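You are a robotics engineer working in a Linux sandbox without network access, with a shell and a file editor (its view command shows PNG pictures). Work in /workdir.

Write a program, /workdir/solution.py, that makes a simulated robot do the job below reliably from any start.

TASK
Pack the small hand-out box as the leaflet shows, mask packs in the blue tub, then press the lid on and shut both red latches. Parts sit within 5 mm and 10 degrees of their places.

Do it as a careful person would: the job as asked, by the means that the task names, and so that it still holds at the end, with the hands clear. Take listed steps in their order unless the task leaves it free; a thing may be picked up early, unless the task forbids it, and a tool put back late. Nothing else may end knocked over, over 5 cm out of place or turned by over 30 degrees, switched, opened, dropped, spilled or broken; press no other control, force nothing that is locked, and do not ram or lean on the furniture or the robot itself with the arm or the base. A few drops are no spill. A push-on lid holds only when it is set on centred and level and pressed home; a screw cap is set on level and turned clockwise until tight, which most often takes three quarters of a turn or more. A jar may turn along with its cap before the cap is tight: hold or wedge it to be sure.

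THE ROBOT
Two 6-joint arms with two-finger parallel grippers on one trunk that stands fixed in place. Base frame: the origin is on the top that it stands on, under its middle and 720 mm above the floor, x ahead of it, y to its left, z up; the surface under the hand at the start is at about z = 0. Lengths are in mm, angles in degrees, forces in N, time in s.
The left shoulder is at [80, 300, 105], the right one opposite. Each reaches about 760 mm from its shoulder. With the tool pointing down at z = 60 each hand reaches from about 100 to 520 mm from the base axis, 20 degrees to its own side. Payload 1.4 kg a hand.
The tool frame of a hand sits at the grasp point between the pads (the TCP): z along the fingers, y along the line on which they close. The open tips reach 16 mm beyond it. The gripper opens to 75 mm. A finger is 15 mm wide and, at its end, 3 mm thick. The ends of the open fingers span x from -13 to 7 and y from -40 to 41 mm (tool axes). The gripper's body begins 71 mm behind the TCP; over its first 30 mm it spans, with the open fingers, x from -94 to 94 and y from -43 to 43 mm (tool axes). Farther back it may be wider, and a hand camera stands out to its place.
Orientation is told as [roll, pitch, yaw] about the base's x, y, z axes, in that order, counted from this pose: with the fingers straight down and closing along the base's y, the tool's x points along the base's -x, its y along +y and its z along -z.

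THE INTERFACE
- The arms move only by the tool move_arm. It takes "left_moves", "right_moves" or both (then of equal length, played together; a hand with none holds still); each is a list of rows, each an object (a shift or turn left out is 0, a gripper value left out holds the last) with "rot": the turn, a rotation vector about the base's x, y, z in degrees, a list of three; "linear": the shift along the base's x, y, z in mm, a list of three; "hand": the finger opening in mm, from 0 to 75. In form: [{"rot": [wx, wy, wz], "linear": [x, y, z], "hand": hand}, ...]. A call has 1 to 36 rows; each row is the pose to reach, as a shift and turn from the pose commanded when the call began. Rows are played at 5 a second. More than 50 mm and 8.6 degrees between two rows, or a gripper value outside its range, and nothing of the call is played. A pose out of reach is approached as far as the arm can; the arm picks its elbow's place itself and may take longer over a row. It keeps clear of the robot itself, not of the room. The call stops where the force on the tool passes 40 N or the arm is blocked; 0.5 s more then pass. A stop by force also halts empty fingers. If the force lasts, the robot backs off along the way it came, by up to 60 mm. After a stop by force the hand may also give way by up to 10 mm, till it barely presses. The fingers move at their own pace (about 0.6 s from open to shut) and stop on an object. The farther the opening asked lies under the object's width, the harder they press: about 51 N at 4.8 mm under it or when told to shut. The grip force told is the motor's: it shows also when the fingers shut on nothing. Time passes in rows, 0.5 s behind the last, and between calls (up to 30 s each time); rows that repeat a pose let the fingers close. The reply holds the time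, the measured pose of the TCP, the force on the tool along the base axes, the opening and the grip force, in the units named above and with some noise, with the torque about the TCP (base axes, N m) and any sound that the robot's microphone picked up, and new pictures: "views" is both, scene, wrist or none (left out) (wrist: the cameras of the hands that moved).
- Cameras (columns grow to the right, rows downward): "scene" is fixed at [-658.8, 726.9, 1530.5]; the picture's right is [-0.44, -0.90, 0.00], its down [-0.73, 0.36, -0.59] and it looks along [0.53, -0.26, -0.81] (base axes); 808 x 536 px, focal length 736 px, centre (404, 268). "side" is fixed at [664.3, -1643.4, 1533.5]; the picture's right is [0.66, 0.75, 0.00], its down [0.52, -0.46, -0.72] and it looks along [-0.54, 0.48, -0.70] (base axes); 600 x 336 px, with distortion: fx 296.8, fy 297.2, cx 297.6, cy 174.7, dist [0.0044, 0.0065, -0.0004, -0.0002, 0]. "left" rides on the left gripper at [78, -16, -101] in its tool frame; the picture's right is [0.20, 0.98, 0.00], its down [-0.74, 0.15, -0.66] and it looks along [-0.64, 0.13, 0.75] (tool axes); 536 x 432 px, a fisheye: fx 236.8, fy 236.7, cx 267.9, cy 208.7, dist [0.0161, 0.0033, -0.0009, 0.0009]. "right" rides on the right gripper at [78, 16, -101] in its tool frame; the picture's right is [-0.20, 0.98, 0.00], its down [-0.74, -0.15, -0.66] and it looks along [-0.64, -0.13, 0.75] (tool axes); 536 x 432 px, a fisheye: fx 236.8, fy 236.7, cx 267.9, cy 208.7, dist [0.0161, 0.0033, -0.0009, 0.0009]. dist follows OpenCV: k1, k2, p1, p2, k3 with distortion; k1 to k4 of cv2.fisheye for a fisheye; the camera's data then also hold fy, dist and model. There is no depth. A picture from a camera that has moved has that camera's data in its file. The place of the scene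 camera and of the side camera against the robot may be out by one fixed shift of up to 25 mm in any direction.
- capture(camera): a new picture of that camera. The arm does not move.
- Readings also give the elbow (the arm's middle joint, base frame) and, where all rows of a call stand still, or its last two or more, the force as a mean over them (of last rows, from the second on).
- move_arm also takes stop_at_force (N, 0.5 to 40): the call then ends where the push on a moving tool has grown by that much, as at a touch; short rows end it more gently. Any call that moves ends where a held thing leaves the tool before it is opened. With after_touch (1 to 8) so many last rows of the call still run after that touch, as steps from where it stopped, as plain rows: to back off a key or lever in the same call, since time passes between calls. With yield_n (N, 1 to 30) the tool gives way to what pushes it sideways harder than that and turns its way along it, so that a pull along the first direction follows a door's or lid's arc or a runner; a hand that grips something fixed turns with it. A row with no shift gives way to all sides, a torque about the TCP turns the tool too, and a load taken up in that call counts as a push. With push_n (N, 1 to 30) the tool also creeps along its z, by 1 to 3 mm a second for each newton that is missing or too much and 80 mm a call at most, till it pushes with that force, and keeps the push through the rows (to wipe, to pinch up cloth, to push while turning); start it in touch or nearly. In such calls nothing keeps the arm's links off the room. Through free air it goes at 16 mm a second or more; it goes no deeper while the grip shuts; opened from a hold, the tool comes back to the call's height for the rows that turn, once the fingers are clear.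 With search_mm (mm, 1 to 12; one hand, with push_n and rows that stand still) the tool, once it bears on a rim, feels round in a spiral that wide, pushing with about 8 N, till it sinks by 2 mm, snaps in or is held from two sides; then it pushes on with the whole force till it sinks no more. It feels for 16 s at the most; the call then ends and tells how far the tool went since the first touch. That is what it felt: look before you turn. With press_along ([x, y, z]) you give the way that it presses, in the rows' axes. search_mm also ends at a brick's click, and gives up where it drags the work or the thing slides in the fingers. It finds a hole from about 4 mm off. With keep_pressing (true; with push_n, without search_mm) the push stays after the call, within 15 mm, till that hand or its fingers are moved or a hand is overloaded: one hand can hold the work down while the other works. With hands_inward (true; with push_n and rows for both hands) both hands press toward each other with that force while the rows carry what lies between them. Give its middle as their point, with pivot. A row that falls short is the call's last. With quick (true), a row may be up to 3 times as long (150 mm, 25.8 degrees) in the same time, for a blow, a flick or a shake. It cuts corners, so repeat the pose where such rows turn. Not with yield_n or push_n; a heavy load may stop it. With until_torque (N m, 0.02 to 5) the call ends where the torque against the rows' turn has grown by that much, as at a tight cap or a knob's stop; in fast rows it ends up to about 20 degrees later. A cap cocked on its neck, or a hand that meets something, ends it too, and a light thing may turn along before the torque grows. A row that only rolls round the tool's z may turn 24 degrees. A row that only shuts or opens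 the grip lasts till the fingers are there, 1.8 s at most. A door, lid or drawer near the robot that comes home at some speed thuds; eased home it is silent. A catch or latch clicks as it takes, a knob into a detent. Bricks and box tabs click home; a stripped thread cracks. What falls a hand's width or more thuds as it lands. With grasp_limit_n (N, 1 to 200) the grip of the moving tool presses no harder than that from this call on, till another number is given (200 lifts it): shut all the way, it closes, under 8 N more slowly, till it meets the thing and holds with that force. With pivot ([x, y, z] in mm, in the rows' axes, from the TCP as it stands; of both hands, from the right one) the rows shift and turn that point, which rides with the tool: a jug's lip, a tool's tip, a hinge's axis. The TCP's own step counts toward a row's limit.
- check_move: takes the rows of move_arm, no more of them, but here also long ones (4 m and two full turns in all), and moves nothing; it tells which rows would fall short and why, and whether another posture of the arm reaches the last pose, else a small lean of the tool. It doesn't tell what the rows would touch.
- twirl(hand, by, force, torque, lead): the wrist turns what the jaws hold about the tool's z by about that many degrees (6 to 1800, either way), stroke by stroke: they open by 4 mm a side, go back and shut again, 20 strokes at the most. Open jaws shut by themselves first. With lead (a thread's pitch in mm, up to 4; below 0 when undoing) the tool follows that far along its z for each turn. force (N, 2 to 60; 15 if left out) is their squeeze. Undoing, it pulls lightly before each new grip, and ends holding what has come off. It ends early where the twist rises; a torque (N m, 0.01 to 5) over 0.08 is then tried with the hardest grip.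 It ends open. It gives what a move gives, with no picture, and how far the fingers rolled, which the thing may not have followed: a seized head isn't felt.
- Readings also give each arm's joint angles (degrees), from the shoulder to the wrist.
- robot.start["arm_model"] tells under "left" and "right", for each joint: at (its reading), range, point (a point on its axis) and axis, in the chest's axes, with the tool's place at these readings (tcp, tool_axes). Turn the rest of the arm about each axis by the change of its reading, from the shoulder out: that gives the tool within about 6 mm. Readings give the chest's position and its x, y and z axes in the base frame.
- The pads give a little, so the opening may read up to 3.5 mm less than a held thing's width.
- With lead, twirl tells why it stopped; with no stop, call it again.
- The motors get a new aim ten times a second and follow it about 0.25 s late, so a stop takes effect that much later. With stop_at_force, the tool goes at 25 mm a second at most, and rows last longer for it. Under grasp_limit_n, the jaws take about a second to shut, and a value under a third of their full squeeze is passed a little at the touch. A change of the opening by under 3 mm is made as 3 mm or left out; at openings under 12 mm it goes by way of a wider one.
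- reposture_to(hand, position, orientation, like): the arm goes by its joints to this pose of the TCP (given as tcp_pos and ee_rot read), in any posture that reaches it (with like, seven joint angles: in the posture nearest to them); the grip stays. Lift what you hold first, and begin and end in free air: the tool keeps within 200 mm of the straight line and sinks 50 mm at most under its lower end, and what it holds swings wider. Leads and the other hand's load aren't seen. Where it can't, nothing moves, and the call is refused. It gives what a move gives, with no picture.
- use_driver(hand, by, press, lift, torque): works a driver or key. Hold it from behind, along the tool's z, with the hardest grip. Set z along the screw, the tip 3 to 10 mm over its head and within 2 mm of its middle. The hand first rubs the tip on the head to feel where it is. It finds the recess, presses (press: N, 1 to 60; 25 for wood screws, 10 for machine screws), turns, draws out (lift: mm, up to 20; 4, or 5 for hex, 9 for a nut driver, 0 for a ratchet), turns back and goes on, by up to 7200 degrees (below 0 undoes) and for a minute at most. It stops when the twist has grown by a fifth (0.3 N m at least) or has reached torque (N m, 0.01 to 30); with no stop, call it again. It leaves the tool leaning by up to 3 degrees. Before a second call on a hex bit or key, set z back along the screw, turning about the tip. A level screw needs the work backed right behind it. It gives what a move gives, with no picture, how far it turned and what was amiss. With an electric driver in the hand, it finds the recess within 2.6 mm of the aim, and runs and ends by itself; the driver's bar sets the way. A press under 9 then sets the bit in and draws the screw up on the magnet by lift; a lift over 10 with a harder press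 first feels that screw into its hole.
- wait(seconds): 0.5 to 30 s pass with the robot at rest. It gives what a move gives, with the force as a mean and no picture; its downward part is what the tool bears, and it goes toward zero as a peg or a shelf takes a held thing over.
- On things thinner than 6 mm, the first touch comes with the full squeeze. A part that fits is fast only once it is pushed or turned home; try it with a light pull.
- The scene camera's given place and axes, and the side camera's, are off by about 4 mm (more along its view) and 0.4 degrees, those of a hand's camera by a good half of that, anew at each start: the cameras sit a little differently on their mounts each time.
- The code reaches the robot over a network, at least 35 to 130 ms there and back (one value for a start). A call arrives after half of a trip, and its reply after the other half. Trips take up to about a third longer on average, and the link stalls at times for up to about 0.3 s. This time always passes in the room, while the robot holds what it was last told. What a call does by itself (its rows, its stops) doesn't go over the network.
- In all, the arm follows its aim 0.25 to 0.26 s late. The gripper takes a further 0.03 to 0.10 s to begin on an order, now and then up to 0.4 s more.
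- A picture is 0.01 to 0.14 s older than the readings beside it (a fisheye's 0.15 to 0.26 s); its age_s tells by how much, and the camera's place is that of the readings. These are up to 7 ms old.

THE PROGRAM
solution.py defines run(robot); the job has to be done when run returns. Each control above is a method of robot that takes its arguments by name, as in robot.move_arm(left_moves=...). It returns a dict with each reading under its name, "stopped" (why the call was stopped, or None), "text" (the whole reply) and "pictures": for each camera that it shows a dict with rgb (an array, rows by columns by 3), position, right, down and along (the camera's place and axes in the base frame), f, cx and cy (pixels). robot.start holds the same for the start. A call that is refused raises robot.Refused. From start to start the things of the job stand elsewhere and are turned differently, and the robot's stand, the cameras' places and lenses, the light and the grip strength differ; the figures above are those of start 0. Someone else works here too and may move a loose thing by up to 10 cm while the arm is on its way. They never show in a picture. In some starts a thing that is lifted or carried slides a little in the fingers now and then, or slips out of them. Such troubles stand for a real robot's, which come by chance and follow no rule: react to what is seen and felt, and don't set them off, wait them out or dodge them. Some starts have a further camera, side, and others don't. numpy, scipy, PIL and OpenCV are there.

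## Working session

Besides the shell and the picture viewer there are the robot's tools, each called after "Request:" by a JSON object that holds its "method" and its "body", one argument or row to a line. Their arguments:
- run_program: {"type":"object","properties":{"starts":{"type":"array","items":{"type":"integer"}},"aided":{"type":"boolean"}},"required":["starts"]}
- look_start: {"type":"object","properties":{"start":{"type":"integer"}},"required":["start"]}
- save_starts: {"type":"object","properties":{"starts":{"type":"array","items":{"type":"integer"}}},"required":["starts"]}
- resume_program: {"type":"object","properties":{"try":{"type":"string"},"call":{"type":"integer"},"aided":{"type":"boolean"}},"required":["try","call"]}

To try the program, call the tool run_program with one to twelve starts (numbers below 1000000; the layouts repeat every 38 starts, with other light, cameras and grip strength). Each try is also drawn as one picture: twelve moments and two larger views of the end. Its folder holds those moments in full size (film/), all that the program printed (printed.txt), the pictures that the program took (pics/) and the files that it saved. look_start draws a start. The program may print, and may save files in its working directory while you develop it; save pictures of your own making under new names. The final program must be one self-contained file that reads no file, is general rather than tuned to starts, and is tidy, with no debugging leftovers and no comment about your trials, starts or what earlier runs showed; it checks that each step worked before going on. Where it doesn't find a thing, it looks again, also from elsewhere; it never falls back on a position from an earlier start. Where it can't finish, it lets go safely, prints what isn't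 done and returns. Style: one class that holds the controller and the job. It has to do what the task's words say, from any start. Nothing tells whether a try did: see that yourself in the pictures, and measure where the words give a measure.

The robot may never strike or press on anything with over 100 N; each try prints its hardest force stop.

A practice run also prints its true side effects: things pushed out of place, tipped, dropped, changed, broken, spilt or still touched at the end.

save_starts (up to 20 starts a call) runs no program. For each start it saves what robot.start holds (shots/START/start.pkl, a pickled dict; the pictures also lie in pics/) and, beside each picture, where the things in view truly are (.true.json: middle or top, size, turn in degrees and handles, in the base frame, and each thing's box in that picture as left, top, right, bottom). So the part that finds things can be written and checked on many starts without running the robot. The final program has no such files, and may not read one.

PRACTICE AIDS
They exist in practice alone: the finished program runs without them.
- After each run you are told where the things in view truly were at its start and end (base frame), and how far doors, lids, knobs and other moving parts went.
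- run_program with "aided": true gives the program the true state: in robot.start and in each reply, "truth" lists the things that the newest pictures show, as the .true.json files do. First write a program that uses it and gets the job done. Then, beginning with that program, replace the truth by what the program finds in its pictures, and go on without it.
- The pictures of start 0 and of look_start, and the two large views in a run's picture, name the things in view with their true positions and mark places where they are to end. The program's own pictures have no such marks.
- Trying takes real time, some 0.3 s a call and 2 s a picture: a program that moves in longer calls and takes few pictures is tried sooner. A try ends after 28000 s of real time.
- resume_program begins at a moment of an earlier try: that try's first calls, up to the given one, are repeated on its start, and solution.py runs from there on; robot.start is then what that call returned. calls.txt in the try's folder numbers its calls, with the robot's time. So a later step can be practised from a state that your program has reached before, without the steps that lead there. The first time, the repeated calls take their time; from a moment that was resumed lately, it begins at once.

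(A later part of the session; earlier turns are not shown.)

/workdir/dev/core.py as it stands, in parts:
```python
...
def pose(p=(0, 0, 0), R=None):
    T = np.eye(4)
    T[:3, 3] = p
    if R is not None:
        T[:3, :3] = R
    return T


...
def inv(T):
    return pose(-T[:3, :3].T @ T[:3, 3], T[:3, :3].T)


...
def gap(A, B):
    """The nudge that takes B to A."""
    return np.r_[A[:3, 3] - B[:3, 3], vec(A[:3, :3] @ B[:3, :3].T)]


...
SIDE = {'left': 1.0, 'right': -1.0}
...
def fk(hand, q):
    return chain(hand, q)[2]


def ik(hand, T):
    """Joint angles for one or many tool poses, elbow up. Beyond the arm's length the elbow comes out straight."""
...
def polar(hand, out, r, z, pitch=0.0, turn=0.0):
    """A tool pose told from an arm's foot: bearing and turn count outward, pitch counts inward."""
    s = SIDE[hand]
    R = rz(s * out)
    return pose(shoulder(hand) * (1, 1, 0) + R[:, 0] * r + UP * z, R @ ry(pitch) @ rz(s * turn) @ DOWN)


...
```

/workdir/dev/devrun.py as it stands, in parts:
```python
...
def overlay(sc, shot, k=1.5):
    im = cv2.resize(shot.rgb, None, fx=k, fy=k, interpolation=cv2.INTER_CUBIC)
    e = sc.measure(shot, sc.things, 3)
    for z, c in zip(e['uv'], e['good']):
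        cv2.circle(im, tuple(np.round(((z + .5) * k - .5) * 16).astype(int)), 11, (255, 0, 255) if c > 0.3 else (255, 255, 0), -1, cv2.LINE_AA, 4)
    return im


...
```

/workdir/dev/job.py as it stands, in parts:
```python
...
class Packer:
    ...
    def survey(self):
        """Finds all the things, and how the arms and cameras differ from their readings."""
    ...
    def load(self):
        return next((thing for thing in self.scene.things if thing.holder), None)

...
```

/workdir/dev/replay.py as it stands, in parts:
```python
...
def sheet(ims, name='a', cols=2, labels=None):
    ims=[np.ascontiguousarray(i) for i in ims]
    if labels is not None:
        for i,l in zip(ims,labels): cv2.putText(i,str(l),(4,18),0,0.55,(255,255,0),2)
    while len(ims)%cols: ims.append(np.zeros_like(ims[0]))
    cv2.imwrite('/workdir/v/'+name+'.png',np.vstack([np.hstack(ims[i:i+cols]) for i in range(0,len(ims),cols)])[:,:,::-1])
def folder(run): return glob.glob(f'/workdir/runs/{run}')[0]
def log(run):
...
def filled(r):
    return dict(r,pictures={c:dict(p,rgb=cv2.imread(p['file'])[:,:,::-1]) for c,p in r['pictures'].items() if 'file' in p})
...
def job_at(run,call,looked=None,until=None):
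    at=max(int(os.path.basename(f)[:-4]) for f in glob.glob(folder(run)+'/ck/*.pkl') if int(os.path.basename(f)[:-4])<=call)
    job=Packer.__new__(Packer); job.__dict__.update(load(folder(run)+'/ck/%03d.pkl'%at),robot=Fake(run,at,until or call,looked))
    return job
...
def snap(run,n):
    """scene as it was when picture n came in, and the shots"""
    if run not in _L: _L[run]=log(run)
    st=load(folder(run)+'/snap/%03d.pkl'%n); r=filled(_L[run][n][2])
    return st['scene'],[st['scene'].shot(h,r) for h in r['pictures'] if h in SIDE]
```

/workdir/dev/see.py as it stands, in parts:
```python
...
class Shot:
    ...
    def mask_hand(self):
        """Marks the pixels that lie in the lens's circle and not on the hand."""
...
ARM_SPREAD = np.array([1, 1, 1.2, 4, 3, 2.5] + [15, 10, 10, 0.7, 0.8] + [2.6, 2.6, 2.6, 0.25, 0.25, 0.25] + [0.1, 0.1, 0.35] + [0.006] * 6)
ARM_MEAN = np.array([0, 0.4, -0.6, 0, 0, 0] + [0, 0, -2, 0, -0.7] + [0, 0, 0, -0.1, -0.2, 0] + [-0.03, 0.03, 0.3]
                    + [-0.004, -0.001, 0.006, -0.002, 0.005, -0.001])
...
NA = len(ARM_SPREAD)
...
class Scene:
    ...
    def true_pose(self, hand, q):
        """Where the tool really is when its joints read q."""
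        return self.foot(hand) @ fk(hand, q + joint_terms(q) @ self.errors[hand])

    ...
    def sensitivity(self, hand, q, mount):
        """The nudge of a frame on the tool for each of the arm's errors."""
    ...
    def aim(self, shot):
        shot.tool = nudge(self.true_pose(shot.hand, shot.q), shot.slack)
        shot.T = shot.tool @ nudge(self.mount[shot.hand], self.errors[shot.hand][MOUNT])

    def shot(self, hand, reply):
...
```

View /workdir/v/a.png

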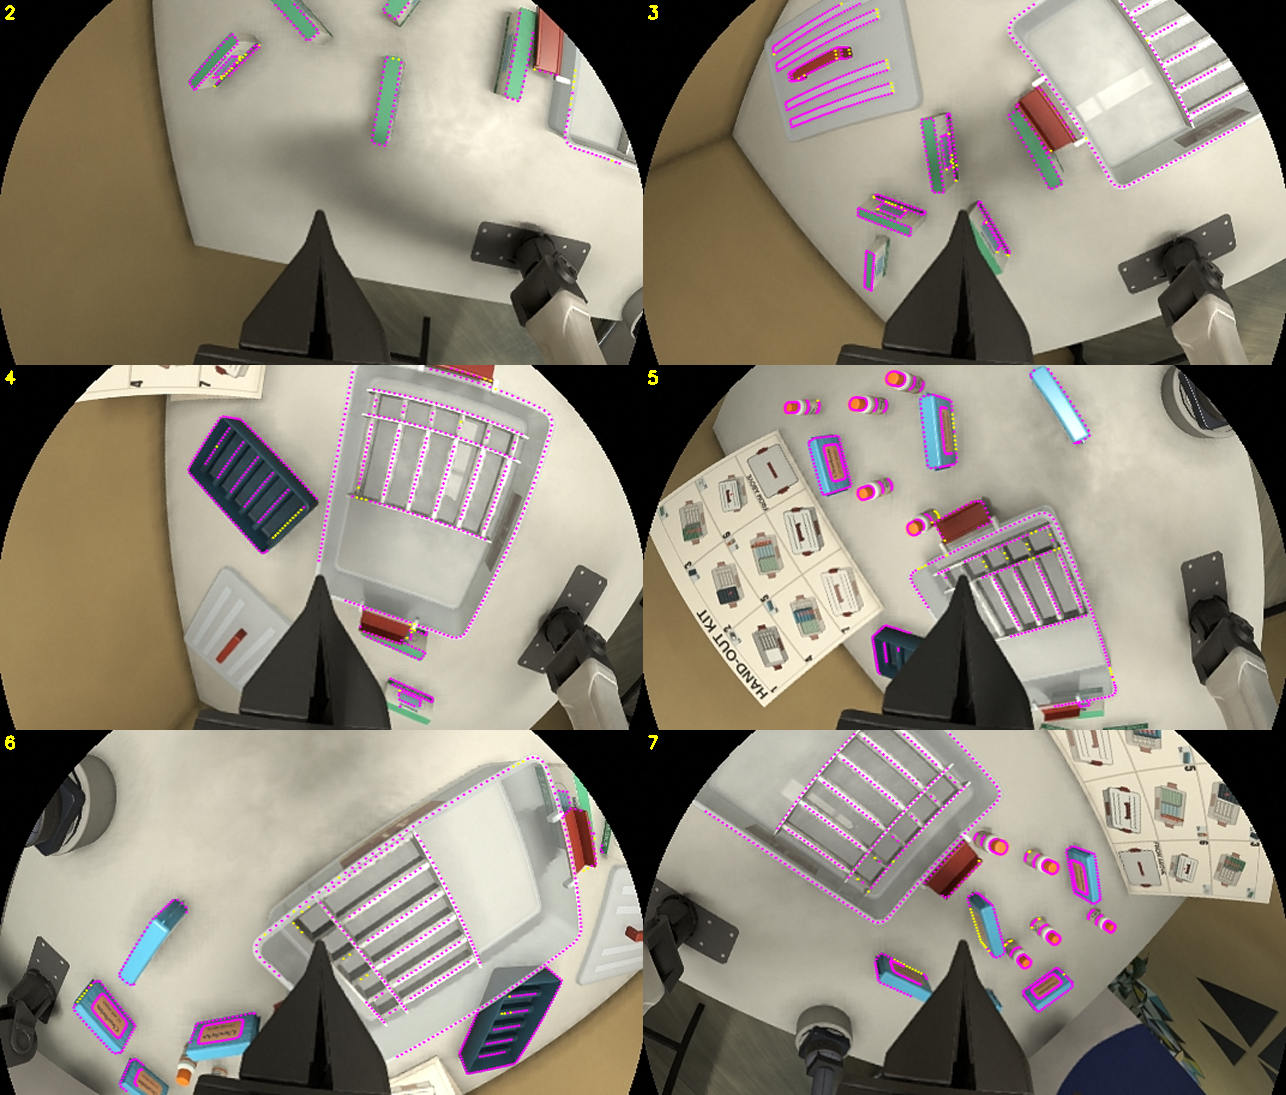

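```bash
cd /workdir/dev; cat > t86.py <<'E'
from replay import *
rows=[]
for f in sorted(glob.glob('/workdir/runs/0[345][0-9]_start*')):
    run=os.path.basename(f)
    cks=sorted(int(os.path.basename(g)[:-4]) for g in glob.glob(f+'/ck/*.pkl'))
    if len(cks)<4 or cks[0]>1 or int(run[:3])<38: continue
    try:
        a=load(f+'/ck/%03d.pkl'%cks[1])['scene']; b=load(f+'/ck/%03d.pkl'%cks[-1])['scene']
    except Exception as e: continue
    q=np.array([-26.,55,35,44,100,30])
    if len(a.errors['left'])!=NA: continue
    d=gap(b.true_pose('left',q),a.true_pose('left',q))
    A=a.sensitivity('left',q,np.eye(4)); C=a.cov[:NA,:NA]
    s=np.sqrt(np.diag(A@C@A.T))
    print(run,cks[-1],d[:3],s[:3],(b.errors['left']-ARM_MEAN)[17:20].round(2).tolist(),((b.errors['left']-ARM_MEAN)[20:24]*1000).round().tolist())
    rows.append(d)
print(np.mean(rows,0),np.std(rows,0))
E
python3 t86.py | tail -75
```

```text
038_start130 306 [ -6.6   1.9 -18.3] [3.9 2.7 4.5] [0.14, 0.09, -0.1] [5.0, -2.0, -1.0, 6.0]
038_start131 308 [  1.    0.3 -12.9] [4.1 2.8 4.8] [0.13, 0.09, 0.06] [4.0, -2.0, -2.0, 2.0]
038_start132 415 [ -6.5   6.2 -13.2] [4.4 2.9 5.3] [0.14, 0.0, 0.13] [6.0, -2.0, -1.0, 2.0]
038_start133 291 [ -1.1   3.6 -14.3] [3.8 2.7 4.6] [0.11, 0.01, 0.21] [5.0, 3.0, 2.0, 10.0]
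038_start134 301 [  1.3  -0.6 -15.9] [3.7 2.7 4.7] [0.1, 0.05, 0.05] [5.0, 2.0, -1.0, 3.0]
038_start135 313 [ -0.6   3.2 -18.3] [3.6 2.7 4.5] [0.08, 0.05, -0.03] [6.0, 4.0, -5.0, -4.0]
038_start136 349 [ -0.5  -1.7 -19.8] [4.2 2.8 4.7] [0.11, 0.09, 0.09] [7.0, 0.0, -2.0, 5.0]
038_start137 329 [  0.1   3.  -17.4] [3.6 2.8 4.7] [0.12, 0.06, -0.11] [5.0, -3.0, -3.0, 7.0]
040_start145 307 [  4.1  -0.5 -19.6] [4.  2.8 4.7] [0.09, 0.03, -0.12] [3.0, 0.0, -3.0, 2.0]
040_start146 326 [  2.2   3.4 -14.8] [3.7 2.8 4.5] [0.09, 0.1, -0.07] [5.0, 0.0, -4.0, 3.0]
040_start147 330 [  1.7  -1.3 -15.9] [3.6 2.7 4.5] [0.06, 0.06, 0.0] [3.0, 6.0, -4.0, 6.0]
040_start148 476 [  8.4  -0.6 -14.9] [4.3 2.8 4.8] [0.12, 0.15, -0.18] [7.0, -3.0, -4.0, 4.0]
040_start149 157 [  0.8  -0.5 -15.8] [3.6 2.8 4.6] [0.08, 0.04, -0.11] [5.0, 2.0, -1.0, 2.0]
040_start150 308 [ 3.9 -2.8 -8.1] [4.1 2.8 5. ] [0.13, 0.03, 0.05] [6.0, 2.0, 1.0, 5.0]
040_start151 296 [  3.6   0.9 -11. ] [4.2 2.8 4.8] [0.11, -0.02, -0.04] [8.0, 2.0, -1.0, 2.0]
040_start152 532 [ -1.4   9.1 -14.8] [3.7 2.8 4.7] [0.09, 0.01, 0.08] [4.0, 3.0, -0.0, 7.0]
040_start153 323 [ -2.   -0.3 -14.4] [4.1 2.7 4.6] [0.1, -0.03, -0.01] [4.0, 3.0, -1.0, 6.0]
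040_start154 303 [-1.4  2.4 -7.6] [4.2 2.8 4.8] [0.1, 0.06, 0.02] [5.0, 2.0, -5.0, 1.0]
041_start190 314 [  2.1   0.2 -16. ] [3.7 2.8 4.7] [0.06, 0.06, -0.12] [5.0, 5.0, -3.0, -2.0]
041_start228 324 [  1.3   1.3 -15.8] [3.7 2.8 4.7] [0.09, 0.16, -0.17] [4.0, 2.0, -4.0, 3.0]
041_start266 376 [  0.    1.  -17.8] [3.7 2.8 4.6] [0.08, 0.09, -0.1] [5.0, 3.0, -1.0, 2.0]
042_start156 291 [  5.8  -0.3 -13.3] [4.1 2.8 4.6] [0.11, -0.03, 0.02] [7.0, 1.0, -2.0, 7.0]
042_start161 339 [ -6.6   7.  -12.5] [4.2 2.8 4.8] [0.13, 0.02, -0.06] [9.0, 2.0, 2.0, 5.0]
042_start165 339 [  1.1   2.1 -13.3] [3.7 2.7 4.5] [0.1, 0.02, 0.18] [8.0, 3.0, -4.0, 5.0]
047_start308 319 [  5.1   2.2 -11.3] [4.1 2.8 4.7] [0.16, 0.07, 0.06] [7.0, -5.0, -0.0, 8.0]
047_start313 323 [ -3.1   5.  -12.4] [4.2 2.8 4.9] [0.14, 0.14, -0.16] [9.0, -4.0, 1.0, 6.0]
047_start318 344 [  4.1  -2.2 -16.9] [3.3 2.6 4.5] [0.09, 0.08, 0.0] [5.0, 1.0, -4.0, 8.0]
047_start323 305 [  1.5   5.9 -13.7] [3.8 2.8 4.5] [0.11, -0.0, 0.18] [6.0, 4.0, 2.0, 11.0]
047_start338 380 [  2.2   0.6 -13.4] [4.3 2.9 4.9] [0.14, 0.03, -0.06] [6.0, -5.0, -1.0, 6.0]
047_start346 294 [  0.1   0.9 -19.2] [4.1 2.8 4.8] [0.12, -0.0, 0.14] [7.0, 0.0, 0.0, 8.0]
047_start367 398 [ -3.3   6.7 -18.9] [4.4 2.8 4.9] [0.07, 0.15, 0.04] [5.0, 2.0, -1.0, 6.0]
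047_start374 321 [ -2.5   2.8 -15.4] [3.7 2.9 4.5] [0.1, 0.14, 0.03] [5.0, -1.0, -3.0, 5.0]
048_start167 314 [  4.5  -0.  -14.3] [3.7 2.8 4.6] [0.14, 0.01, -0.01] [5.0, -2.0, -1.0, 5.0]
048_start168 302 [  2.8   1.9 -16.4] [3.9 2.7 4.6] [0.14, 0.13, -0.09] [4.0, -3.0, -1.0, 4.0]
048_start169 302 [ -5.5   6.  -12.3] [4.1 2.8 5. ] [0.14, 0.08, -0.08] [4.0, -2.0, 1.0, 0.0]
048_start170 309 [ -1.7   4.  -16.2] [4.4 2.8 5.2] [0.12, -0.01, 0.18] [9.0, 3.0, 2.0, 2.0]
048_start171 319 [  2.9   2.4 -11.8] [3.8 2.8 4.6] [0.15, 0.04, 0.01] [6.0, -5.0, 1.0, 9.0]
048_start172 289 [ -1.6   1.6 -15.6] [3.7 2.7 4.6] [0.1, 0.07, 0.01] [6.0, 3.0, 1.0, -1.0]
048_start173 399 [-1.2 -2.7 -6.5] [3.6 2.7 4.4] [0.21, 0.04, 0.25] [3.0, -18.0, -4.0, 6.0]
048_start174 346 [ -1.1   4.5 -18.3] [4.2 2.7 4.4] [0.11, 0.04, 0.01] [6.0, 3.0, -0.0, 6.0]
048_start175 358 [  2.2   2.6 -17.6] [3.6 2.7 4.6] [0.13, 0.13, -0.09] [2.0, -6.0, -4.0, 7.0]
048_start176 352 [  1.3   1.3 -12.3] [4.  2.7 4.4] [0.13, -0.02, -0.1] [8.0, -2.0, -0.0, 10.0]
049_start167 34 [  2.1   0.5 -16. ] [3.7 2.8 4.6] [0.1, 0.05, 0.02] [2.0, 2.0, -5.0, 3.0]
049_start168 41 [  1.2   0.1 -11.1] [3.9 2.7 4.6] [0.09, 0.0, -0.06] [3.0, 3.0, -1.0, 4.0]
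049_start169 80 [ -1.6  -0.3 -14.9] [4.1 2.7 4.9] [0.07, 0.06, 0.05] [4.0, 1.0, -6.0, 5.0]
049_start170 86 [-0.2 -0.5 -4.7] [4.4 2.8 5.2] [0.04, 0.02, -0.04] [5.0, 1.0, 5.0, -0.0]
049_start171 88 [  1.    0.  -16.8] [3.8 2.8 4.7] [0.1, -0.06, 0.01] [3.0, 3.0, -1.0, 1.0]
049_start174 49 [  0.2   2.4 -14.9] [4.2 2.7 4.5] [0.09, 0.04, 0.09] [6.0, 5.0, 3.0, 5.0]
049_start176 49 [  2.2  -0.3 -12.2] [4.  2.7 4.5] [0.1, -0.03, -0.11] [6.0, 4.0, 1.0, 3.0]
050_start167 44 [  3.6  -3.2 -18. ] [3.7 2.8 4.6] [0.11, -0.01, 0.13] [5.0, 5.0, 0.0, 5.0]
050_start168 56 [  2.8  -1.9 -12.3] [3.9 2.7 4.6] [0.1, 0.04, 0.0] [1.0, 0.0, -2.0, 3.0]
050_start169 44 [ -1.4   0.2 -13.2] [4.1 2.7 4.9] [0.13, 0.0, 0.23] [3.0, 5.0, 1.0, 8.0]
050_start170 42 [  0.1  -2.7 -18.4] [4.4 2.9 5.2] [0.09, 0.09, 0.07] [3.0, 4.0, -2.0, 5.0]
050_start171 45 [ -1.6  -0.8 -15.9] [3.8 2.7 4.6] [0.1, -0.01, -0.06] [4.0, 4.0, -3.0, 1.0]
050_start173 50 [ -0.4   0.5 -16.7] [3.6 2.7 4.5] [0.07, 0.16, 0.35] [5.0, 12.0, -3.0, 14.0]
050_start174 47 [  1.4   0.4 -14.1] [4.2 2.7 4.5] [0.09, 0.01, -0.11] [4.0, 3.0, -1.0, 1.0]
050_start176 59 [  2.2  -3.5 -15. ] [4.  2.7 4.5] [0.1, 0.07, -0.06] [2.0, 1.0, -2.0, 7.0]
[  0.5   1.2 -14.6  -0.7   1.   -0. ] [2.9 2.7 3.1 0.2 0.3 0.3]
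```

```bash
cd /workdir/dev; cp -r /workdir/dev /tmp/dev_bak12; cat > t87.py <<'E'
from replay import *
np.set_printoptions(precision=3)
A={h:[] for h in SIDE};B={h:[] for h in SIDE}
for f in sorted(glob.glob('/workdir/runs/0[34][0-9]_start*')):
    run=os.path.basename(f)
    cks=sorted(int(os.path.basename(g)[:-4]) for g in glob.glob(f+'/ck/*.pkl'))
    if len(cks)<4 or cks[0]>1 or int(run[:3])<38 or cks[-1]<250 or run=='048_start173': continue
    a=load(f+'/ck/%03d.pkl'%cks[1])['scene']; b=load(f+'/ck/%03d.pkl'%cks[-1])['scene']
    for h in SIDE: A[h].append(a.errors[h]); B[h].append(b.errors[h])
names='q0 q1 q2 q3 q4 q5 x y z rx ry mx my mz mrx mry mrz s1 s2 s3 g0 g1 g2 g3 g4 g5'.split()
print(len(A['left']))
for i,n in enumerate(names):
    print('%4s prior %7.3f +-%6.3f |'%(n,ARM_MEAN[i],ARM_SPREAD[i]),' | '.join('survey %7.3f %6.3f  end %7.3f %6.3f'%(np.mean(A[h],0)[i],np.std(A[h],0)[i],np.mean(B[h],0)[i],np.std(B[h],0)[i]) for h in SIDE))
E
python3 t87.py
```

```text
40
  q0 prior   0.000 +- 1.000 | survey  -0.266  0.313  end  -0.286  0.486 | survey   0.001  0.481  end  -0.109  0.567
  q1 prior   0.400 +- 1.000 | survey   0.292  0.343  end   0.811  0.331 | survey   0.305  0.298  end   0.533  0.386
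  q2 prior  -0.600 +- 1.200 | survey  -0.556  0.490  end  -0.037  0.485 | survey  -0.202  0.375  end  -0.120  0.365
  q3 prior   0.000 +- 4.000 | survey   0.338  1.904  end  -0.095  2.077 | survey   1.261  1.944  end   1.271  1.939
  q4 prior   0.000 +- 3.000 | survey  -0.370  0.868  end  -0.259  0.938 | survey   0.213  1.673  end   0.282  1.709
  q5 prior   0.000 +- 2.500 | survey  -0.554  2.493  end  -0.657  2.523 | survey   0.409  1.980  end   0.308  1.975
   x prior   0.000 +-15.000 | survey   2.054  7.897  end   2.887  8.388 | survey   6.079  8.126  end   6.810  7.585
   y prior   0.000 +-10.000 | survey   0.234  2.680  end   1.104  3.978 | survey   0.081  3.725  end  -0.267  4.538
   z prior  -2.000 +-10.000 | survey  -1.174  1.853  end  -1.786  2.571 | survey  -2.276  1.815  end  -3.512  2.178
  rx prior   0.000 +- 0.700 | survey   0.363  0.157  end   0.070  0.130 | survey  -0.178  0.187  end  -0.039  0.219
  ry prior  -0.700 +- 0.800 | survey  -0.671  0.312  end  -0.819  0.295 | survey  -0.719  0.386  end  -0.666  0.367
  mx prior   0.000 +- 2.600 | survey  -0.165  2.084  end   0.337  2.166 | survey  -1.048  2.256  end  -0.936  2.403
  my prior   0.000 +- 2.600 | survey   0.015  1.457  end  -0.126  1.469 | survey   0.395  1.386  end   0.422  1.432
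  mz prior   0.000 +- 2.600 | survey  -1.830  2.017  end  -2.684  2.194 | survey   0.624  2.366  end  -0.191  2.593
 mrx prior  -0.100 +- 0.250 | survey   0.003  0.145  end   0.018  0.159 | survey  -0.050  0.152  end  -0.026  0.164
 mry prior  -0.200 +- 0.250 | survey  -0.138  0.143  end  -0.101  0.152 | survey  -0.249  0.173  end  -0.139  0.163
 mrz prior   0.000 +- 0.250 | survey  -0.130  0.078  end  -0.197  0.137 | survey  -0.032  0.065  end  -0.043  0.130
  s1 prior  -0.030 +- 0.100 | survey  -0.022  0.029  end   0.082  0.024 | survey  -0.007  0.020  end   0.062  0.021
  s2 prior   0.030 +- 0.100 | survey   0.027  0.017  end   0.087  0.054 | survey   0.030  0.003  end   0.074  0.046
  s3 prior   0.300 +- 0.350 | survey   0.230  0.121  end   0.296  0.100 | survey   0.248  0.111  end   0.276  0.113
  g0 prior  -0.004 +- 0.006 | survey  -0.001  0.002  end   0.002  0.002 | survey  -0.003  0.001  end   0.000  0.002
  g1 prior  -0.001 +- 0.006 | survey  -0.001  0.001  end  -0.001  0.003 | survey  -0.001  0.001  end  -0.001  0.002
  g2 prior   0.006 +- 0.006 | survey   0.009  0.002  end   0.005  0.002 | survey   0.004  0.001  end   0.001  0.002
  g3 prior  -0.002 +- 0.006 | survey  -0.001  0.001  end   0.003  0.003 | survey  -0.002  0.000  end  -0.001  0.003
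  g4 prior   0.005 +- 0.006 | survey   0.003  0.002  end  -0.008  0.003 | survey   0.003  0.001  end  -0.007  0.003
  g5 prior  -0.001 +- 0.006 | survey   0.001  0.001  end  -0.001  0.001 | survey   0.001  0.000  end  -0.000  0.001
```

```bash
cd /workdir/dev; cat > t88.py <<'E'
from replay import *
import see
from multiprocessing import Pool
OLD=see.ARM_MEAN.copy()
NEW=np.array([0, 0.7, -0.1, 0, 0, 0] + [2, 0, -2.5, 0, -0.75] + [0, 0, 0, 0, -0.1, 0] + [0.08, 0.08, 0.3] + [0.001, -0.001, 0.003, 0.001, -0.007, -0.001])
Q=[np.array(q,float) for q in ([-26.,55,35,44,100,30],[10,45,55,60,90,0],[30,25,100,55,90,-60],[-60,20,110,50,90,40])]
def one(run):
    f=folder(run)
    cks=sorted(int(os.path.basename(g)[:-4]) for g in glob.glob(f+'/ck/*.pkl'))
    b=load(f+'/ck/%03d.pkl'%cks[-1])['scene']; a=load(f+'/ck/%03d.pkl'%cks[1])['scene']
    job=job_at(run,0,until=cks[1])
    job.scene.errors={h:NEW for h in SIDE}
    try: job.survey()
    except Done: return run,None
    c=job.scene
    return run,[[gap(b.true_pose(h,q),s.true_pose(h,q))[2] for h in SIDE for q in Q] for s in (a,c)],len(c.things)
if __name__=='__main__':
    sc=load(folder('048_start167')+'/ck/000.pkl')['scene']
    q=ik('left',polar('left',0,340,130))
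    for e in (OLD,NEW):
        sc.errors['left']=e; print(gap(sc.true_pose('left',q),fk('left',q)))
    runs=[os.path.basename(f) for f in sorted(glob.glob('/workdir/runs/048_start*')+glob.glob('/workdir/runs/047_start*'))]
    with Pool(4) as p: out=p.map(one,runs)
    for o in out: print(o[0],np.array(o[1]).ravel(),o[2:])
    print(np.mean([o[1] for o in out if o[1] and '173' not in o[0]],0)); print(np.std([o[1] for o in out if o[1] and '173' not in o[0]],0))
E
nproc; time OMP_NUM_THREADS=1 OPENBLAS_NUM_THREADS=1 python3 t88.py
```

```text
2
[ 2.1  0.   2.1  0.  -0.9  0. ]
[ 2.4  0.  -1.6  0.  -0.2  0. ]
047_start308 [-11.3  -7.7  -4.5  -6.1  -9.3  -6.2  -3.2  -2.1  -8.1  -5.9  -4.1  -5.5  -6.9  -4.9  -3.1  -2.1] (18,)
047_start313 [-12.4  -6.8  -2.2  -4.4 -12.   -7.9  -3.4  -3.6  -9.5  -5.6  -2.6  -4.8  -9.6  -6.5  -3.1  -3.3] (18,)
047_start318 [-16.9 -11.   -4.9  -5.6 -12.7  -8.1  -2.5  -2.4 -16.2 -10.4  -4.7  -5.4  -7.8  -5.   -1.8  -1.9] (18,)
047_start323 [-13.7  -7.9  -2.5  -3.7  -6.2  -3.6  -1.5  -2.1 -10.7  -6.3  -2.3  -3.4  -2.9  -1.8  -1.3  -1.8] (18,)
047_start338 [-13.4  -7.5  -2.1  -3.2  -6.   -3.3  -1.2  -5.7  -9.8  -5.2  -1.3  -2.4  -3.2  -1.7  -0.9  -5.4] (16,)
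047_start346 [-19.2 -11.5  -5.2  -7.8  -6.7  -4.8  -2.6  -1.3 -15.4  -9.4  -4.6  -7.3  -3.1  -2.5  -1.7  -0.4] (18,)
047_start367 [-18.9 -11.5  -4.6  -6.3 -12.2  -7.6  -3.7  -4.1 -13.1  -8.4  -4.   -5.5  -8.6  -5.5  -3.2  -3.6] (18,)
047_start374 [-15.4  -8.6  -2.7  -4.2  -5.6  -4.4  -1.6  -0.2 -13.6  -7.7  -2.8  -4.4  -1.3  -1.9  -1.1   0.4] (18,)
048_start167 [-14.3  -9.4  -4.2  -4.8  -3.8  -2.2  -1.2  -0.8 -12.6  -8.5  -4.1  -4.7  -0.   -0.1  -0.8  -0.2] (18,)
048_start168 [-16.4  -9.8  -3.8  -5.4 -17.9 -10.4  -3.8  -5.3 -14.4  -8.5  -3.4  -5.  -12.4  -7.1  -2.7  -4. ] (18,)
048_start169 [-12.3  -6.7  -2.3  -3.9  -7.2  -4.2  -1.3  -1.2  -9.3  -5.1  -2.1  -3.6  -6.1  -3.7  -1.5  -1.5] (18,)
048_start170 [-16.2  -9.1  -3.   -4.  -10.1  -6.1  -2.6  -4.2  -9.7  -5.6  -2.4  -3.   -7.5  -4.5  -2.2  -3.7] (18,)
048_start171 [-11.8  -7.1  -2.9  -4.3  -6.7  -4.   -0.9  -0.6  -8.6  -5.5  -3.   -4.3  -2.3  -1.7  -0.6  -0.1] (18,)
048_start172 [-15.6  -8.9  -3.3  -4.7  -9.6  -5.7  -2.4  -2.7 -13.3  -7.5  -2.9  -4.4  -5.6  -3.3  -1.9  -2.2] (18,)
048_start173 [-6.5 -1.5  2.8  0.5 -3.5 -1.2  1.2  1.2 -4.5 -0.8  2.6  0.3  1.6  1.8  1.9  1.9] (18,)
048_start174 [-18.3 -10.9  -4.2  -5.9  -9.8  -6.1  -2.2  -1.9 -16.3  -9.7  -4.1  -5.8  -7.8  -4.9  -2.   -1.5] (18,)
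048_start175 [-17.6 -11.1  -4.8  -6.3  -7.8  -5.4  -3.2  -2.3 -16.8 -10.6  -4.7  -6.2  -4.   -3.2  -2.5  -1.6] (18,)
048_start176 [-12.3  -7.6  -4.1  -6.1  -6.2  -4.1  -1.5  -1.5  -9.1  -5.9  -4.1  -6.   -3.3  -2.3  -1.   -1.1] (18,)
[[-15.1  -9.   -3.6  -5.1  -8.8  -5.5  -2.3  -2.5]
 [-12.1  -7.4  -3.4  -4.8  -5.4  -3.6  -1.8  -2. ]]
[[2.5 1.7 1.  1.2 3.4 2.  0.9 1.6]
 [2.9 1.9 1.  1.2 3.2 1.9 0.8 1.5]]
real	2m42.755s
user	4m8.286s
sys	0m5.054s
```

```bash
cd /workdir/dev; cat > t84.py <<'E'
from replay import *
L=log('050_start173')
for n in (2,3,22,32,47):
    name,kw,r=L[n]
    h=[c for c in r['pictures'] if c in SIDE][0]
    print(n,name,r['t'],r[h+'_joint angles'],r[h+'_tcp_pos'],r[h+'_ee_rot'],r['stopped'],[ (k,p.get('age_s')) for k,p in r['pictures'].items()],len(kw.get(h+'_moves',[])))
ims=[]
for n in (22,32,47,23):
    sc,(shot,)=snap('050_start173',n)
    ims.append(overlay(sc,shot,1.2))
sheet(ims,'a',2,(22,32,47,23))
E
python3 t84.py
```

```text
2 move_arm 8.4 [-75.4, -9.8, 0.0, 80.8, 82.0, 86.3, 90.1] [187.2, 571.7, 290.1] [-27.0, 3.4, 163.8] None [('left', 0.2)] 27
3 move_arm 11.3 [-35.5, -9.5, 0.0, 80.8, 82.7, 85.7, 91.5] [332.0, 425.2, 288.6] [-26.0, 4.5, 124.9] None [('left', 0.205)] 11
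22 move_arm 95.0 [-41.4, -10.8, 0.0, 77.7, 78.9, 82.6, 84.9] [327.7, 449.9, 320.3] [-34.8, 3.2, 123.1] None [('left', 0.203)] 17
32 move_arm 157.3 [-41.6, -11.6, 0.0, 81.0, 77.1, 81.6, 83.7] [328.4, 448.5, 309.7] [-34.2, 3.5, 121.8] None [('left', 0.211)] 16
47 move_arm 232.3 [9.4, 1.7, 0.0, 103.7, 28.0, 86.7, 0.2] [476.8, 221.4, 164.9] [-3.4, -46.6, -9.2] None [('left', 0.231)] 18
```

View /workdir/v/a.png

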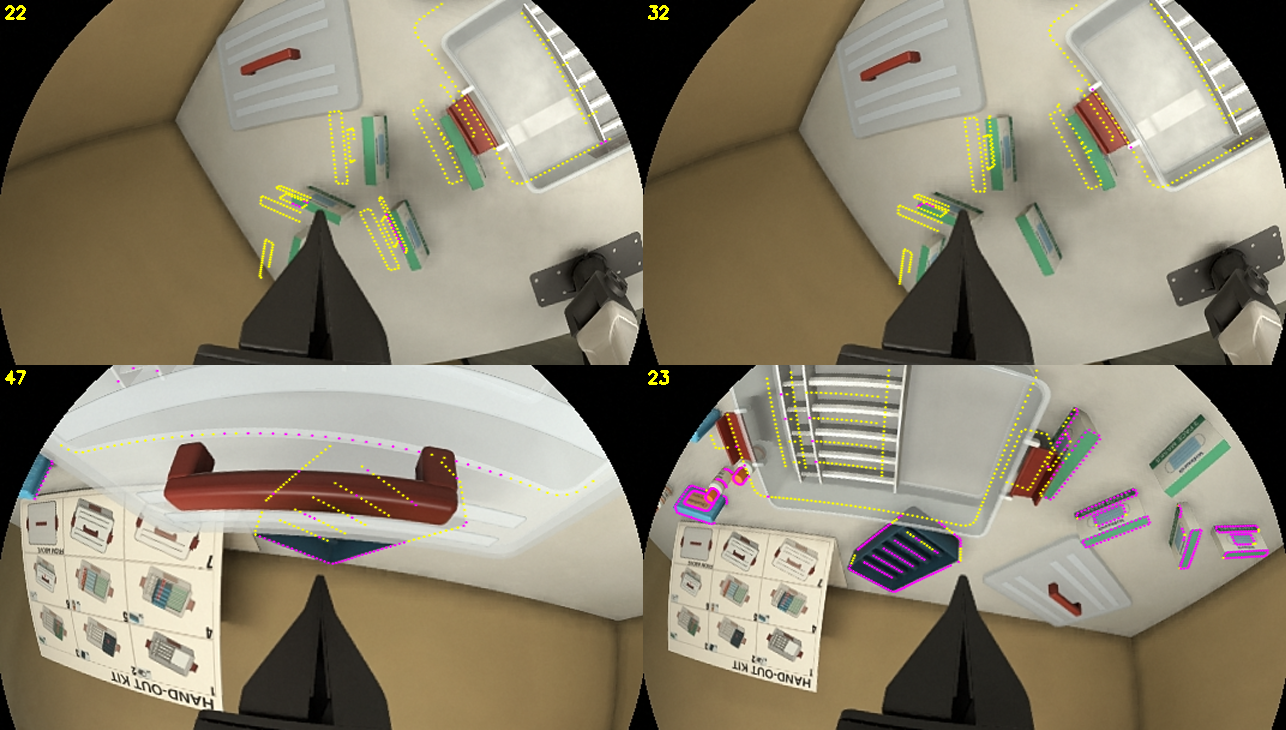

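```bash
cd /workdir; head -30 runs/050_start173/calls.txt | cut -c1-160; cat > solution.py <<'E'
def run(robot):
    r = robot.start
    print(r['t'], r['left_joint angles'], r['left_tcp_pos'], r['left_ft_force'])
    for k in range(3):
        r = robot.capture(camera='left')
        r = robot.wait(seconds=0.5)
        print(r['t'], r['left_joint angles'], r['left_tcp_pos'], r['left_ft_force'])
    for d in (6, -12, 6):
        r = robot.move_arm(left_moves=[dict(rot=[-0.66 * d * k / 4, 0.75 * d * k / 4, 0]) for k in (1, 2, 3, 4, 4, 4, 4, 4)], views='wrist')
        print(r['t'], r['left_joint angles'], r['left_tcp_pos'], r['left_ft_force'])
E
```

```text
1 2.4 s move_arm
2 8.4 s move_arm
3 11.3 s move_arm
4 14.1 s move_arm
5 16.9 s move_arm
6 21.1 s move_arm
7 25.4 s move_arm
8 28.0 s move_arm
9 32.6 s move_arm
10 36.4 s move_arm
11 38.4 s move_arm
12 42.2 s move_arm
13 44.6 s move_arm
14 47.5 s move_arm
15 51.7 s move_arm
16 56.0 s move_arm
17 58.6 s move_arm
18 63.2 s move_arm
19 66.4 s move_arm
20 85.5 s move_arm
21 90.7 s move_arm
22 95.0 s move_arm
23 100.5 s move_arm
24 109.2 s move_arm
25 119.7 s move_arm
26 125.5 s move_arm
27 130.8 s move_arm
28 132.8 s move_arm
29 146.1 s move_arm
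30 147.8 s move_arm
```

Request:
{"method": "resume_program", "body": {
  "try": "050_start173",
  "call": 22
}}

```text
start 173: the program ran to its end; ended at 105 s after 9 calls; force stops 0; side effects: none; picture: runs/051_start173/film.png
truly, at the start (base frame, mm): hand-out box middle [340.0, 200.0, 38.0], turned -90.0 degrees; mask tub middle [586.0, 233.0, 22.0], turned 53.0 degrees; face mask pack middle [318.0, 402.0, 28.0], turned -6.0 degrees; pocket wipes pack middle [307.0, -314.0, 28.0], turned -15.0 degrees; pocket gel bottle middle [316.0, -174.0, 33.0], turned 138.0 degrees; face mask pack middle [306.0, 767.0, 28.0], turned -56.0 degrees; pocket wipes pack middle [316.0, -90.0, 28.0], turned -116.0 degrees; pocket gel bottle middle [378.0, -185.0, 33.0], turned -37.0 degrees; face mask pack middle [245.0, 542.0, 28.0], turned -7.0 degrees; pocket wipes pack middle [495.0, -162.0, 28.0], turned 70.0 degrees; pocket gel bottle middle [442.0, -77.0, 33.0], turned -179.0 degrees; face mask pack middle [384.0, 513.0, 28.0], turned -33.0 degrees; pocket wipes pack middle [182.0, -206.0, 28.0], turned 160.0 degrees; pocket gel bottle middle [402.0, 3.0, 33.0], turned -111.0 degrees; face mask pack middle [359.0, 653.0, 28.0], turned -143.0 degrees; pocket wipes pack middle [172.0, -45.0, 28.0], turned -86.0 degrees
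truly, at the end (base frame, mm): hand-out box middle [340.0, 200.0, 38.0], turned -90.0 degrees; mask tub middle [586.0, 233.0, 22.0], turned 53.0 degrees; face mask pack middle [318.0, 402.0, 28.0], turned -6.0 degrees; pocket wipes pack middle [307.0, -314.0, 28.0], turned -15.0 degrees; pocket gel bottle middle [316.0, -174.0, 33.0], turned 138.0 degrees; face mask pack middle [306.0, 767.0, 28.0], turned -56.0 degrees; pocket wipes pack middle [316.0, -90.0, 28.0], turned -116.0 degrees; pocket gel bottle middle [378.0, -185.0, 33.0], turned -37.0 degrees; face mask pack middle [245.0, 542.0, 28.0], turned -7.0 degrees; pocket wipes pack middle [495.0, -162.0, 28.0], turned 70.0 degrees; pocket gel bottle middle [442.0, -77.0, 33.0], turned -179.0 degrees; face mask pack middle [384.0, 513.0, 28.0], turned -33.0 degrees; pocket wipes pack middle [182.0, -206.0, 28.0], turned 160.0 degrees; pocket gel bottle middle [402.0, 3.0, 33.0], turned -111.0 degrees; face mask pack middle [359.0, 653.0, 28.0], turned -143.0 degrees; pocket wipes pack middle [172.0, -45.0, 28.0], turned -86.0 degrees
95.0 [-41.4, -10.8, 0.0, 77.7, 78.9, 82.6, 84.9] [327.9, 450.0, 320.6] [1.5, 0.2, 1.9]
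96.2 [-41.4, -10.8, 0.0, 78.0, 79.0, 82.6, 84.9] [327.6, 449.6, 318.8] [1.5, 1.3, 2.3]
97.3 [-41.4, -10.8, 0.0, 78.0, 79.0, 82.6, 84.9] [327.6, 449.5, 318.7] [0.9, -0.4, 1.9]
98.4 [-41.4, -10.8, 0.0, 78.0, 79.0, 82.6, 84.9] [327.6, 449.5, 318.7] [1.1, 0.6, 1.7]
100.6 [-41.5, -5.1, 0.0, 70.3, 85.4, 82.5, 85.2] [331.5, 453.3, 320.3] [-1.8, -3.5, -4.8]
102.8 [-41.5, -16.4, 0.0, 86.1, 71.8, 81.8, 85.2] [326.0, 446.0, 315.6] [1.0, 1.6, 2.7]
105.0 [-41.3, -11.0, 0.0, 78.4, 78.8, 82.4, 85.4] [328.3, 448.7, 318.0] [-2.0, -3.3, -3.1]
```

```bash
cd /workdir/dev; ls ../runs/051_start173/pics; cat > t89.py <<'E'
from replay import *
import json
sc,(shot,)=snap('050_start173',22)
ims=[overlay(sc,shot,1.2)]; lab=['22']
J={'001':0,'003':0}
for f in sorted(glob.glob('/workdir/runs/051_start173/pics/*left.png')):
    d=json.load(open(f[:-4]+'.json')) if os.path.exists(f[:-4]+'.json') else None
    print(f,d and {k:d[k] for k in d if k in('position','age_s')})
    ims.append(cv2.resize(cv2.imread(f)[:,:,::-1],None,fx=1.2,fy=1.2)); lab.append(os.path.basename(f))
sheet([ims[0]]+ims[1:4]+ims[-1:]+ims[-2:-1],'a',2,[lab[0]]+lab[1:4]+lab[-1:]+lab[-2:-1])
E
python3 t89.py
```

```text
034_left.json
034_left.png
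035_left.json
035_left.png
038_left.json
038_left.png
040_left.json
040_left.png
042_left.json
042_left.png
043_left.json
043_left.png
045_left.json
045_left.png
/workdir/runs/051_start173/pics/034_left.png {'position': [331.4, 364.7, 414.7], 'age_s': 0.203}
/workdir/runs/051_start173/pics/035_left.png {'position': [331.4, 364.7, 414.6], 'age_s': 0.207}
/workdir/runs/051_start173/pics/038_left.png {'position': [331.5, 364.8, 413.1], 'age_s': 0.211}
/workdir/runs/051_start173/pics/040_left.png {'position': [331.5, 364.8, 413.1], 'age_s': 0.206}
/workdir/runs/051_start173/pics/042_left.png {'position': [341.5, 373.8, 419.2], 'age_s': 0.217}
/workdir/runs/051_start173/pics/043_left.png {'position': [323.3, 357.1, 406.5], 'age_s': 0.227}
/workdir/runs/051_start173/pics/045_left.png {'position': [332.2, 364.5, 413.2], 'age_s': 0.213}Traceback (most recent call last):
  File "/workdir/dev/t89.py", line 10, in <module>
    sheet([ims[0]]+ims[1:4]+ims[-1:]+ims[-2:-1],'a',2,[lab[0]]+lab[1:4]+lab[-1:]+lab[-2:-1])
    ~~~~~^^^^^^^^^^^^^^^^^^^^^^^^^^^^^^^^^^^^^^^^^^^^^^^^^^^^^^^^^^^^^^^^^^^^^^^^^^^^^^^^^^^
  File "/workdir/dev/replay.py", line 8, in sheet
    cv2.imwrite('/workdir/v/'+name+'.png',np.vstack([np.hstack(ims[i:i+cols]) for i in range(0,len(ims),cols)])[:,:,::-1])
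                                                     ~~~~~~~~~^^^^^^^^^^^^^^^
    return _nx.concatenate(arrs, 1, dtype=dtype, casting=casting)
           ~~~~~~~~~~~~~~~^^^^^^^^^^^^^^^^^^^^^^^^^^^^^^^^^^^^^^^
ValueError: all the input array dimensions except for the concatenation axis must match exactly, but along dimension 0, the array at index 0 has size 365 and the array at index 1 has size 518
```

View /workdir/v/a.png

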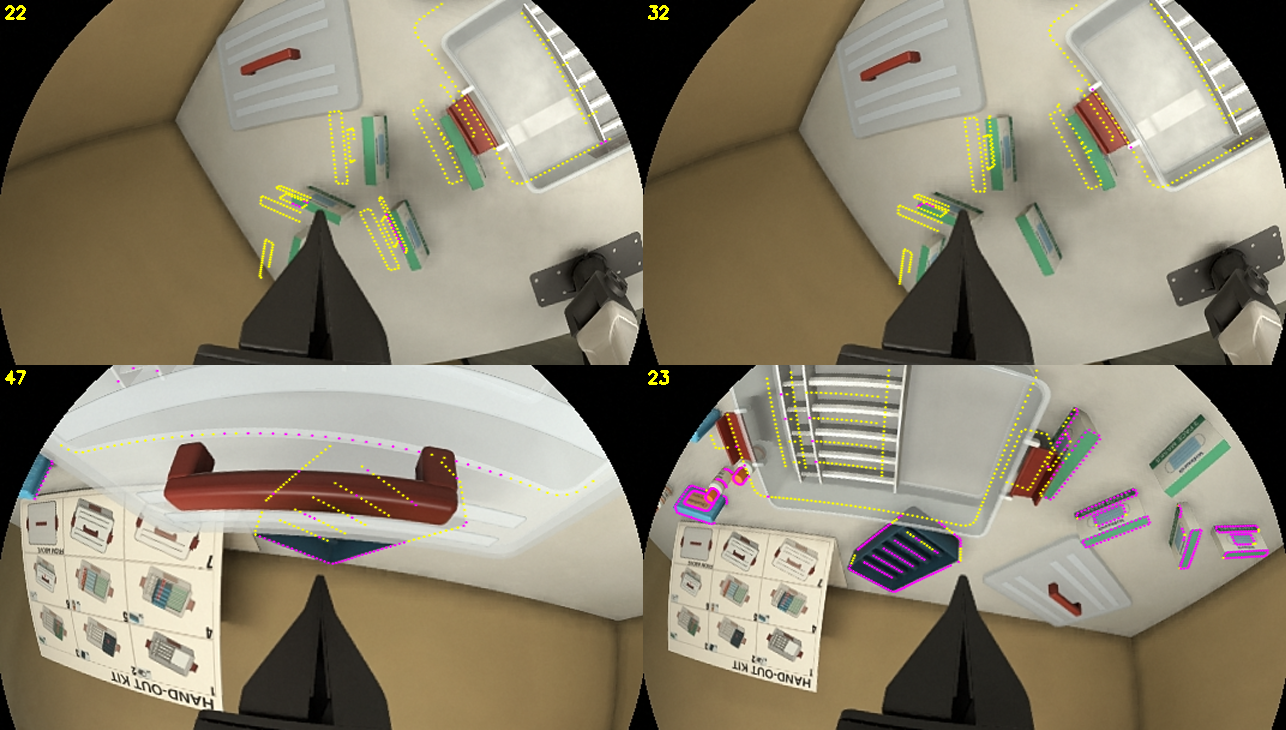

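```bash
cd /workdir/dev; sed -n 58,72p see.py; cat > t89.py <<'E'
from replay import *
import json
sc,(shot,)=snap('050_start173',22)
ims=[overlay(sc,shot,1.2)]; lab=['22']
r0=filled(log('050_start173')[22][2])
M=inv(sc.mount['left'])
for f in sorted(glob.glob('/workdir/runs/051_start173/pics/*left.png')):
    d=json.load(open(f[:-4]+'.json'))
    R=Rotation.from_matrix(np.column_stack([d['right'],d['down'],d['along']])).as_matrix()
    T=pose(d['position'],R)@M
    r=dict(r0,pictures={'left':dict(r0['pictures']['left'],rgb=cv2.imread(f)[:,:,::-1])})
    s=sc.shot('left',r); s.q=ik('left',T); sc.aim(s); s.mask_hand()
    print(os.path.basename(f),s.q)
    ims.append(overlay(sc,s,1.2)); lab.append(os.path.basename(f))
k=[0,2,4,5,6,7]
sheet([ims[i] for i in k],'a',2,[lab[i] for i in k])
E
python3 t89.py
```

```text
class Shot:
    """A hand camera's picture: its lens, its colour maps and the arm's readings."""

    def __init__(self, hand, reply):
        pic = reply['pictures'][hand]
        self.hand, self.width = hand, reply[hand + '_width']
        self.q = ik(hand, read_pose(reply, hand))
        self.limbs = limbs(hand, read_pose(reply, hand))[:1] + limbs(other(hand), read_pose(reply, other(hand)))
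        self.focal, self.centre = np.array([pic['f'], pic['fy']]), np.array([pic['cx'], pic['cy']])
        self.dist = np.r_[np.array(pic['dist'])[::-1], 1]
        self.rgb = pic['rgb'][:ROWS]
        self.slack = np.zeros(6)
        self.glare = cv2.blur(self.rgb[..., 1], (7, 7))
        self.T = self.tool = self.clear = self.light = self.tones = self.hues = None

034_left.png [-41.1 -11.1  78.2  78.7  82.8  85.2]
035_left.png [-41.1 -11.1  78.2  78.7  82.8  85.2]
038_left.png [-41.1 -11.1  78.5  78.7  82.8  85.2]
040_left.png [-41.1 -11.1  78.5  78.8  82.8  85.3]
042_left.png [-41.2  -5.4  70.6  85.2  82.6  85.5]
043_left.png [-41.2 -16.7  86.5  71.6  82.   85.5]
045_left.png [-41.  -11.3  78.8  78.6  82.6  85.7]
```

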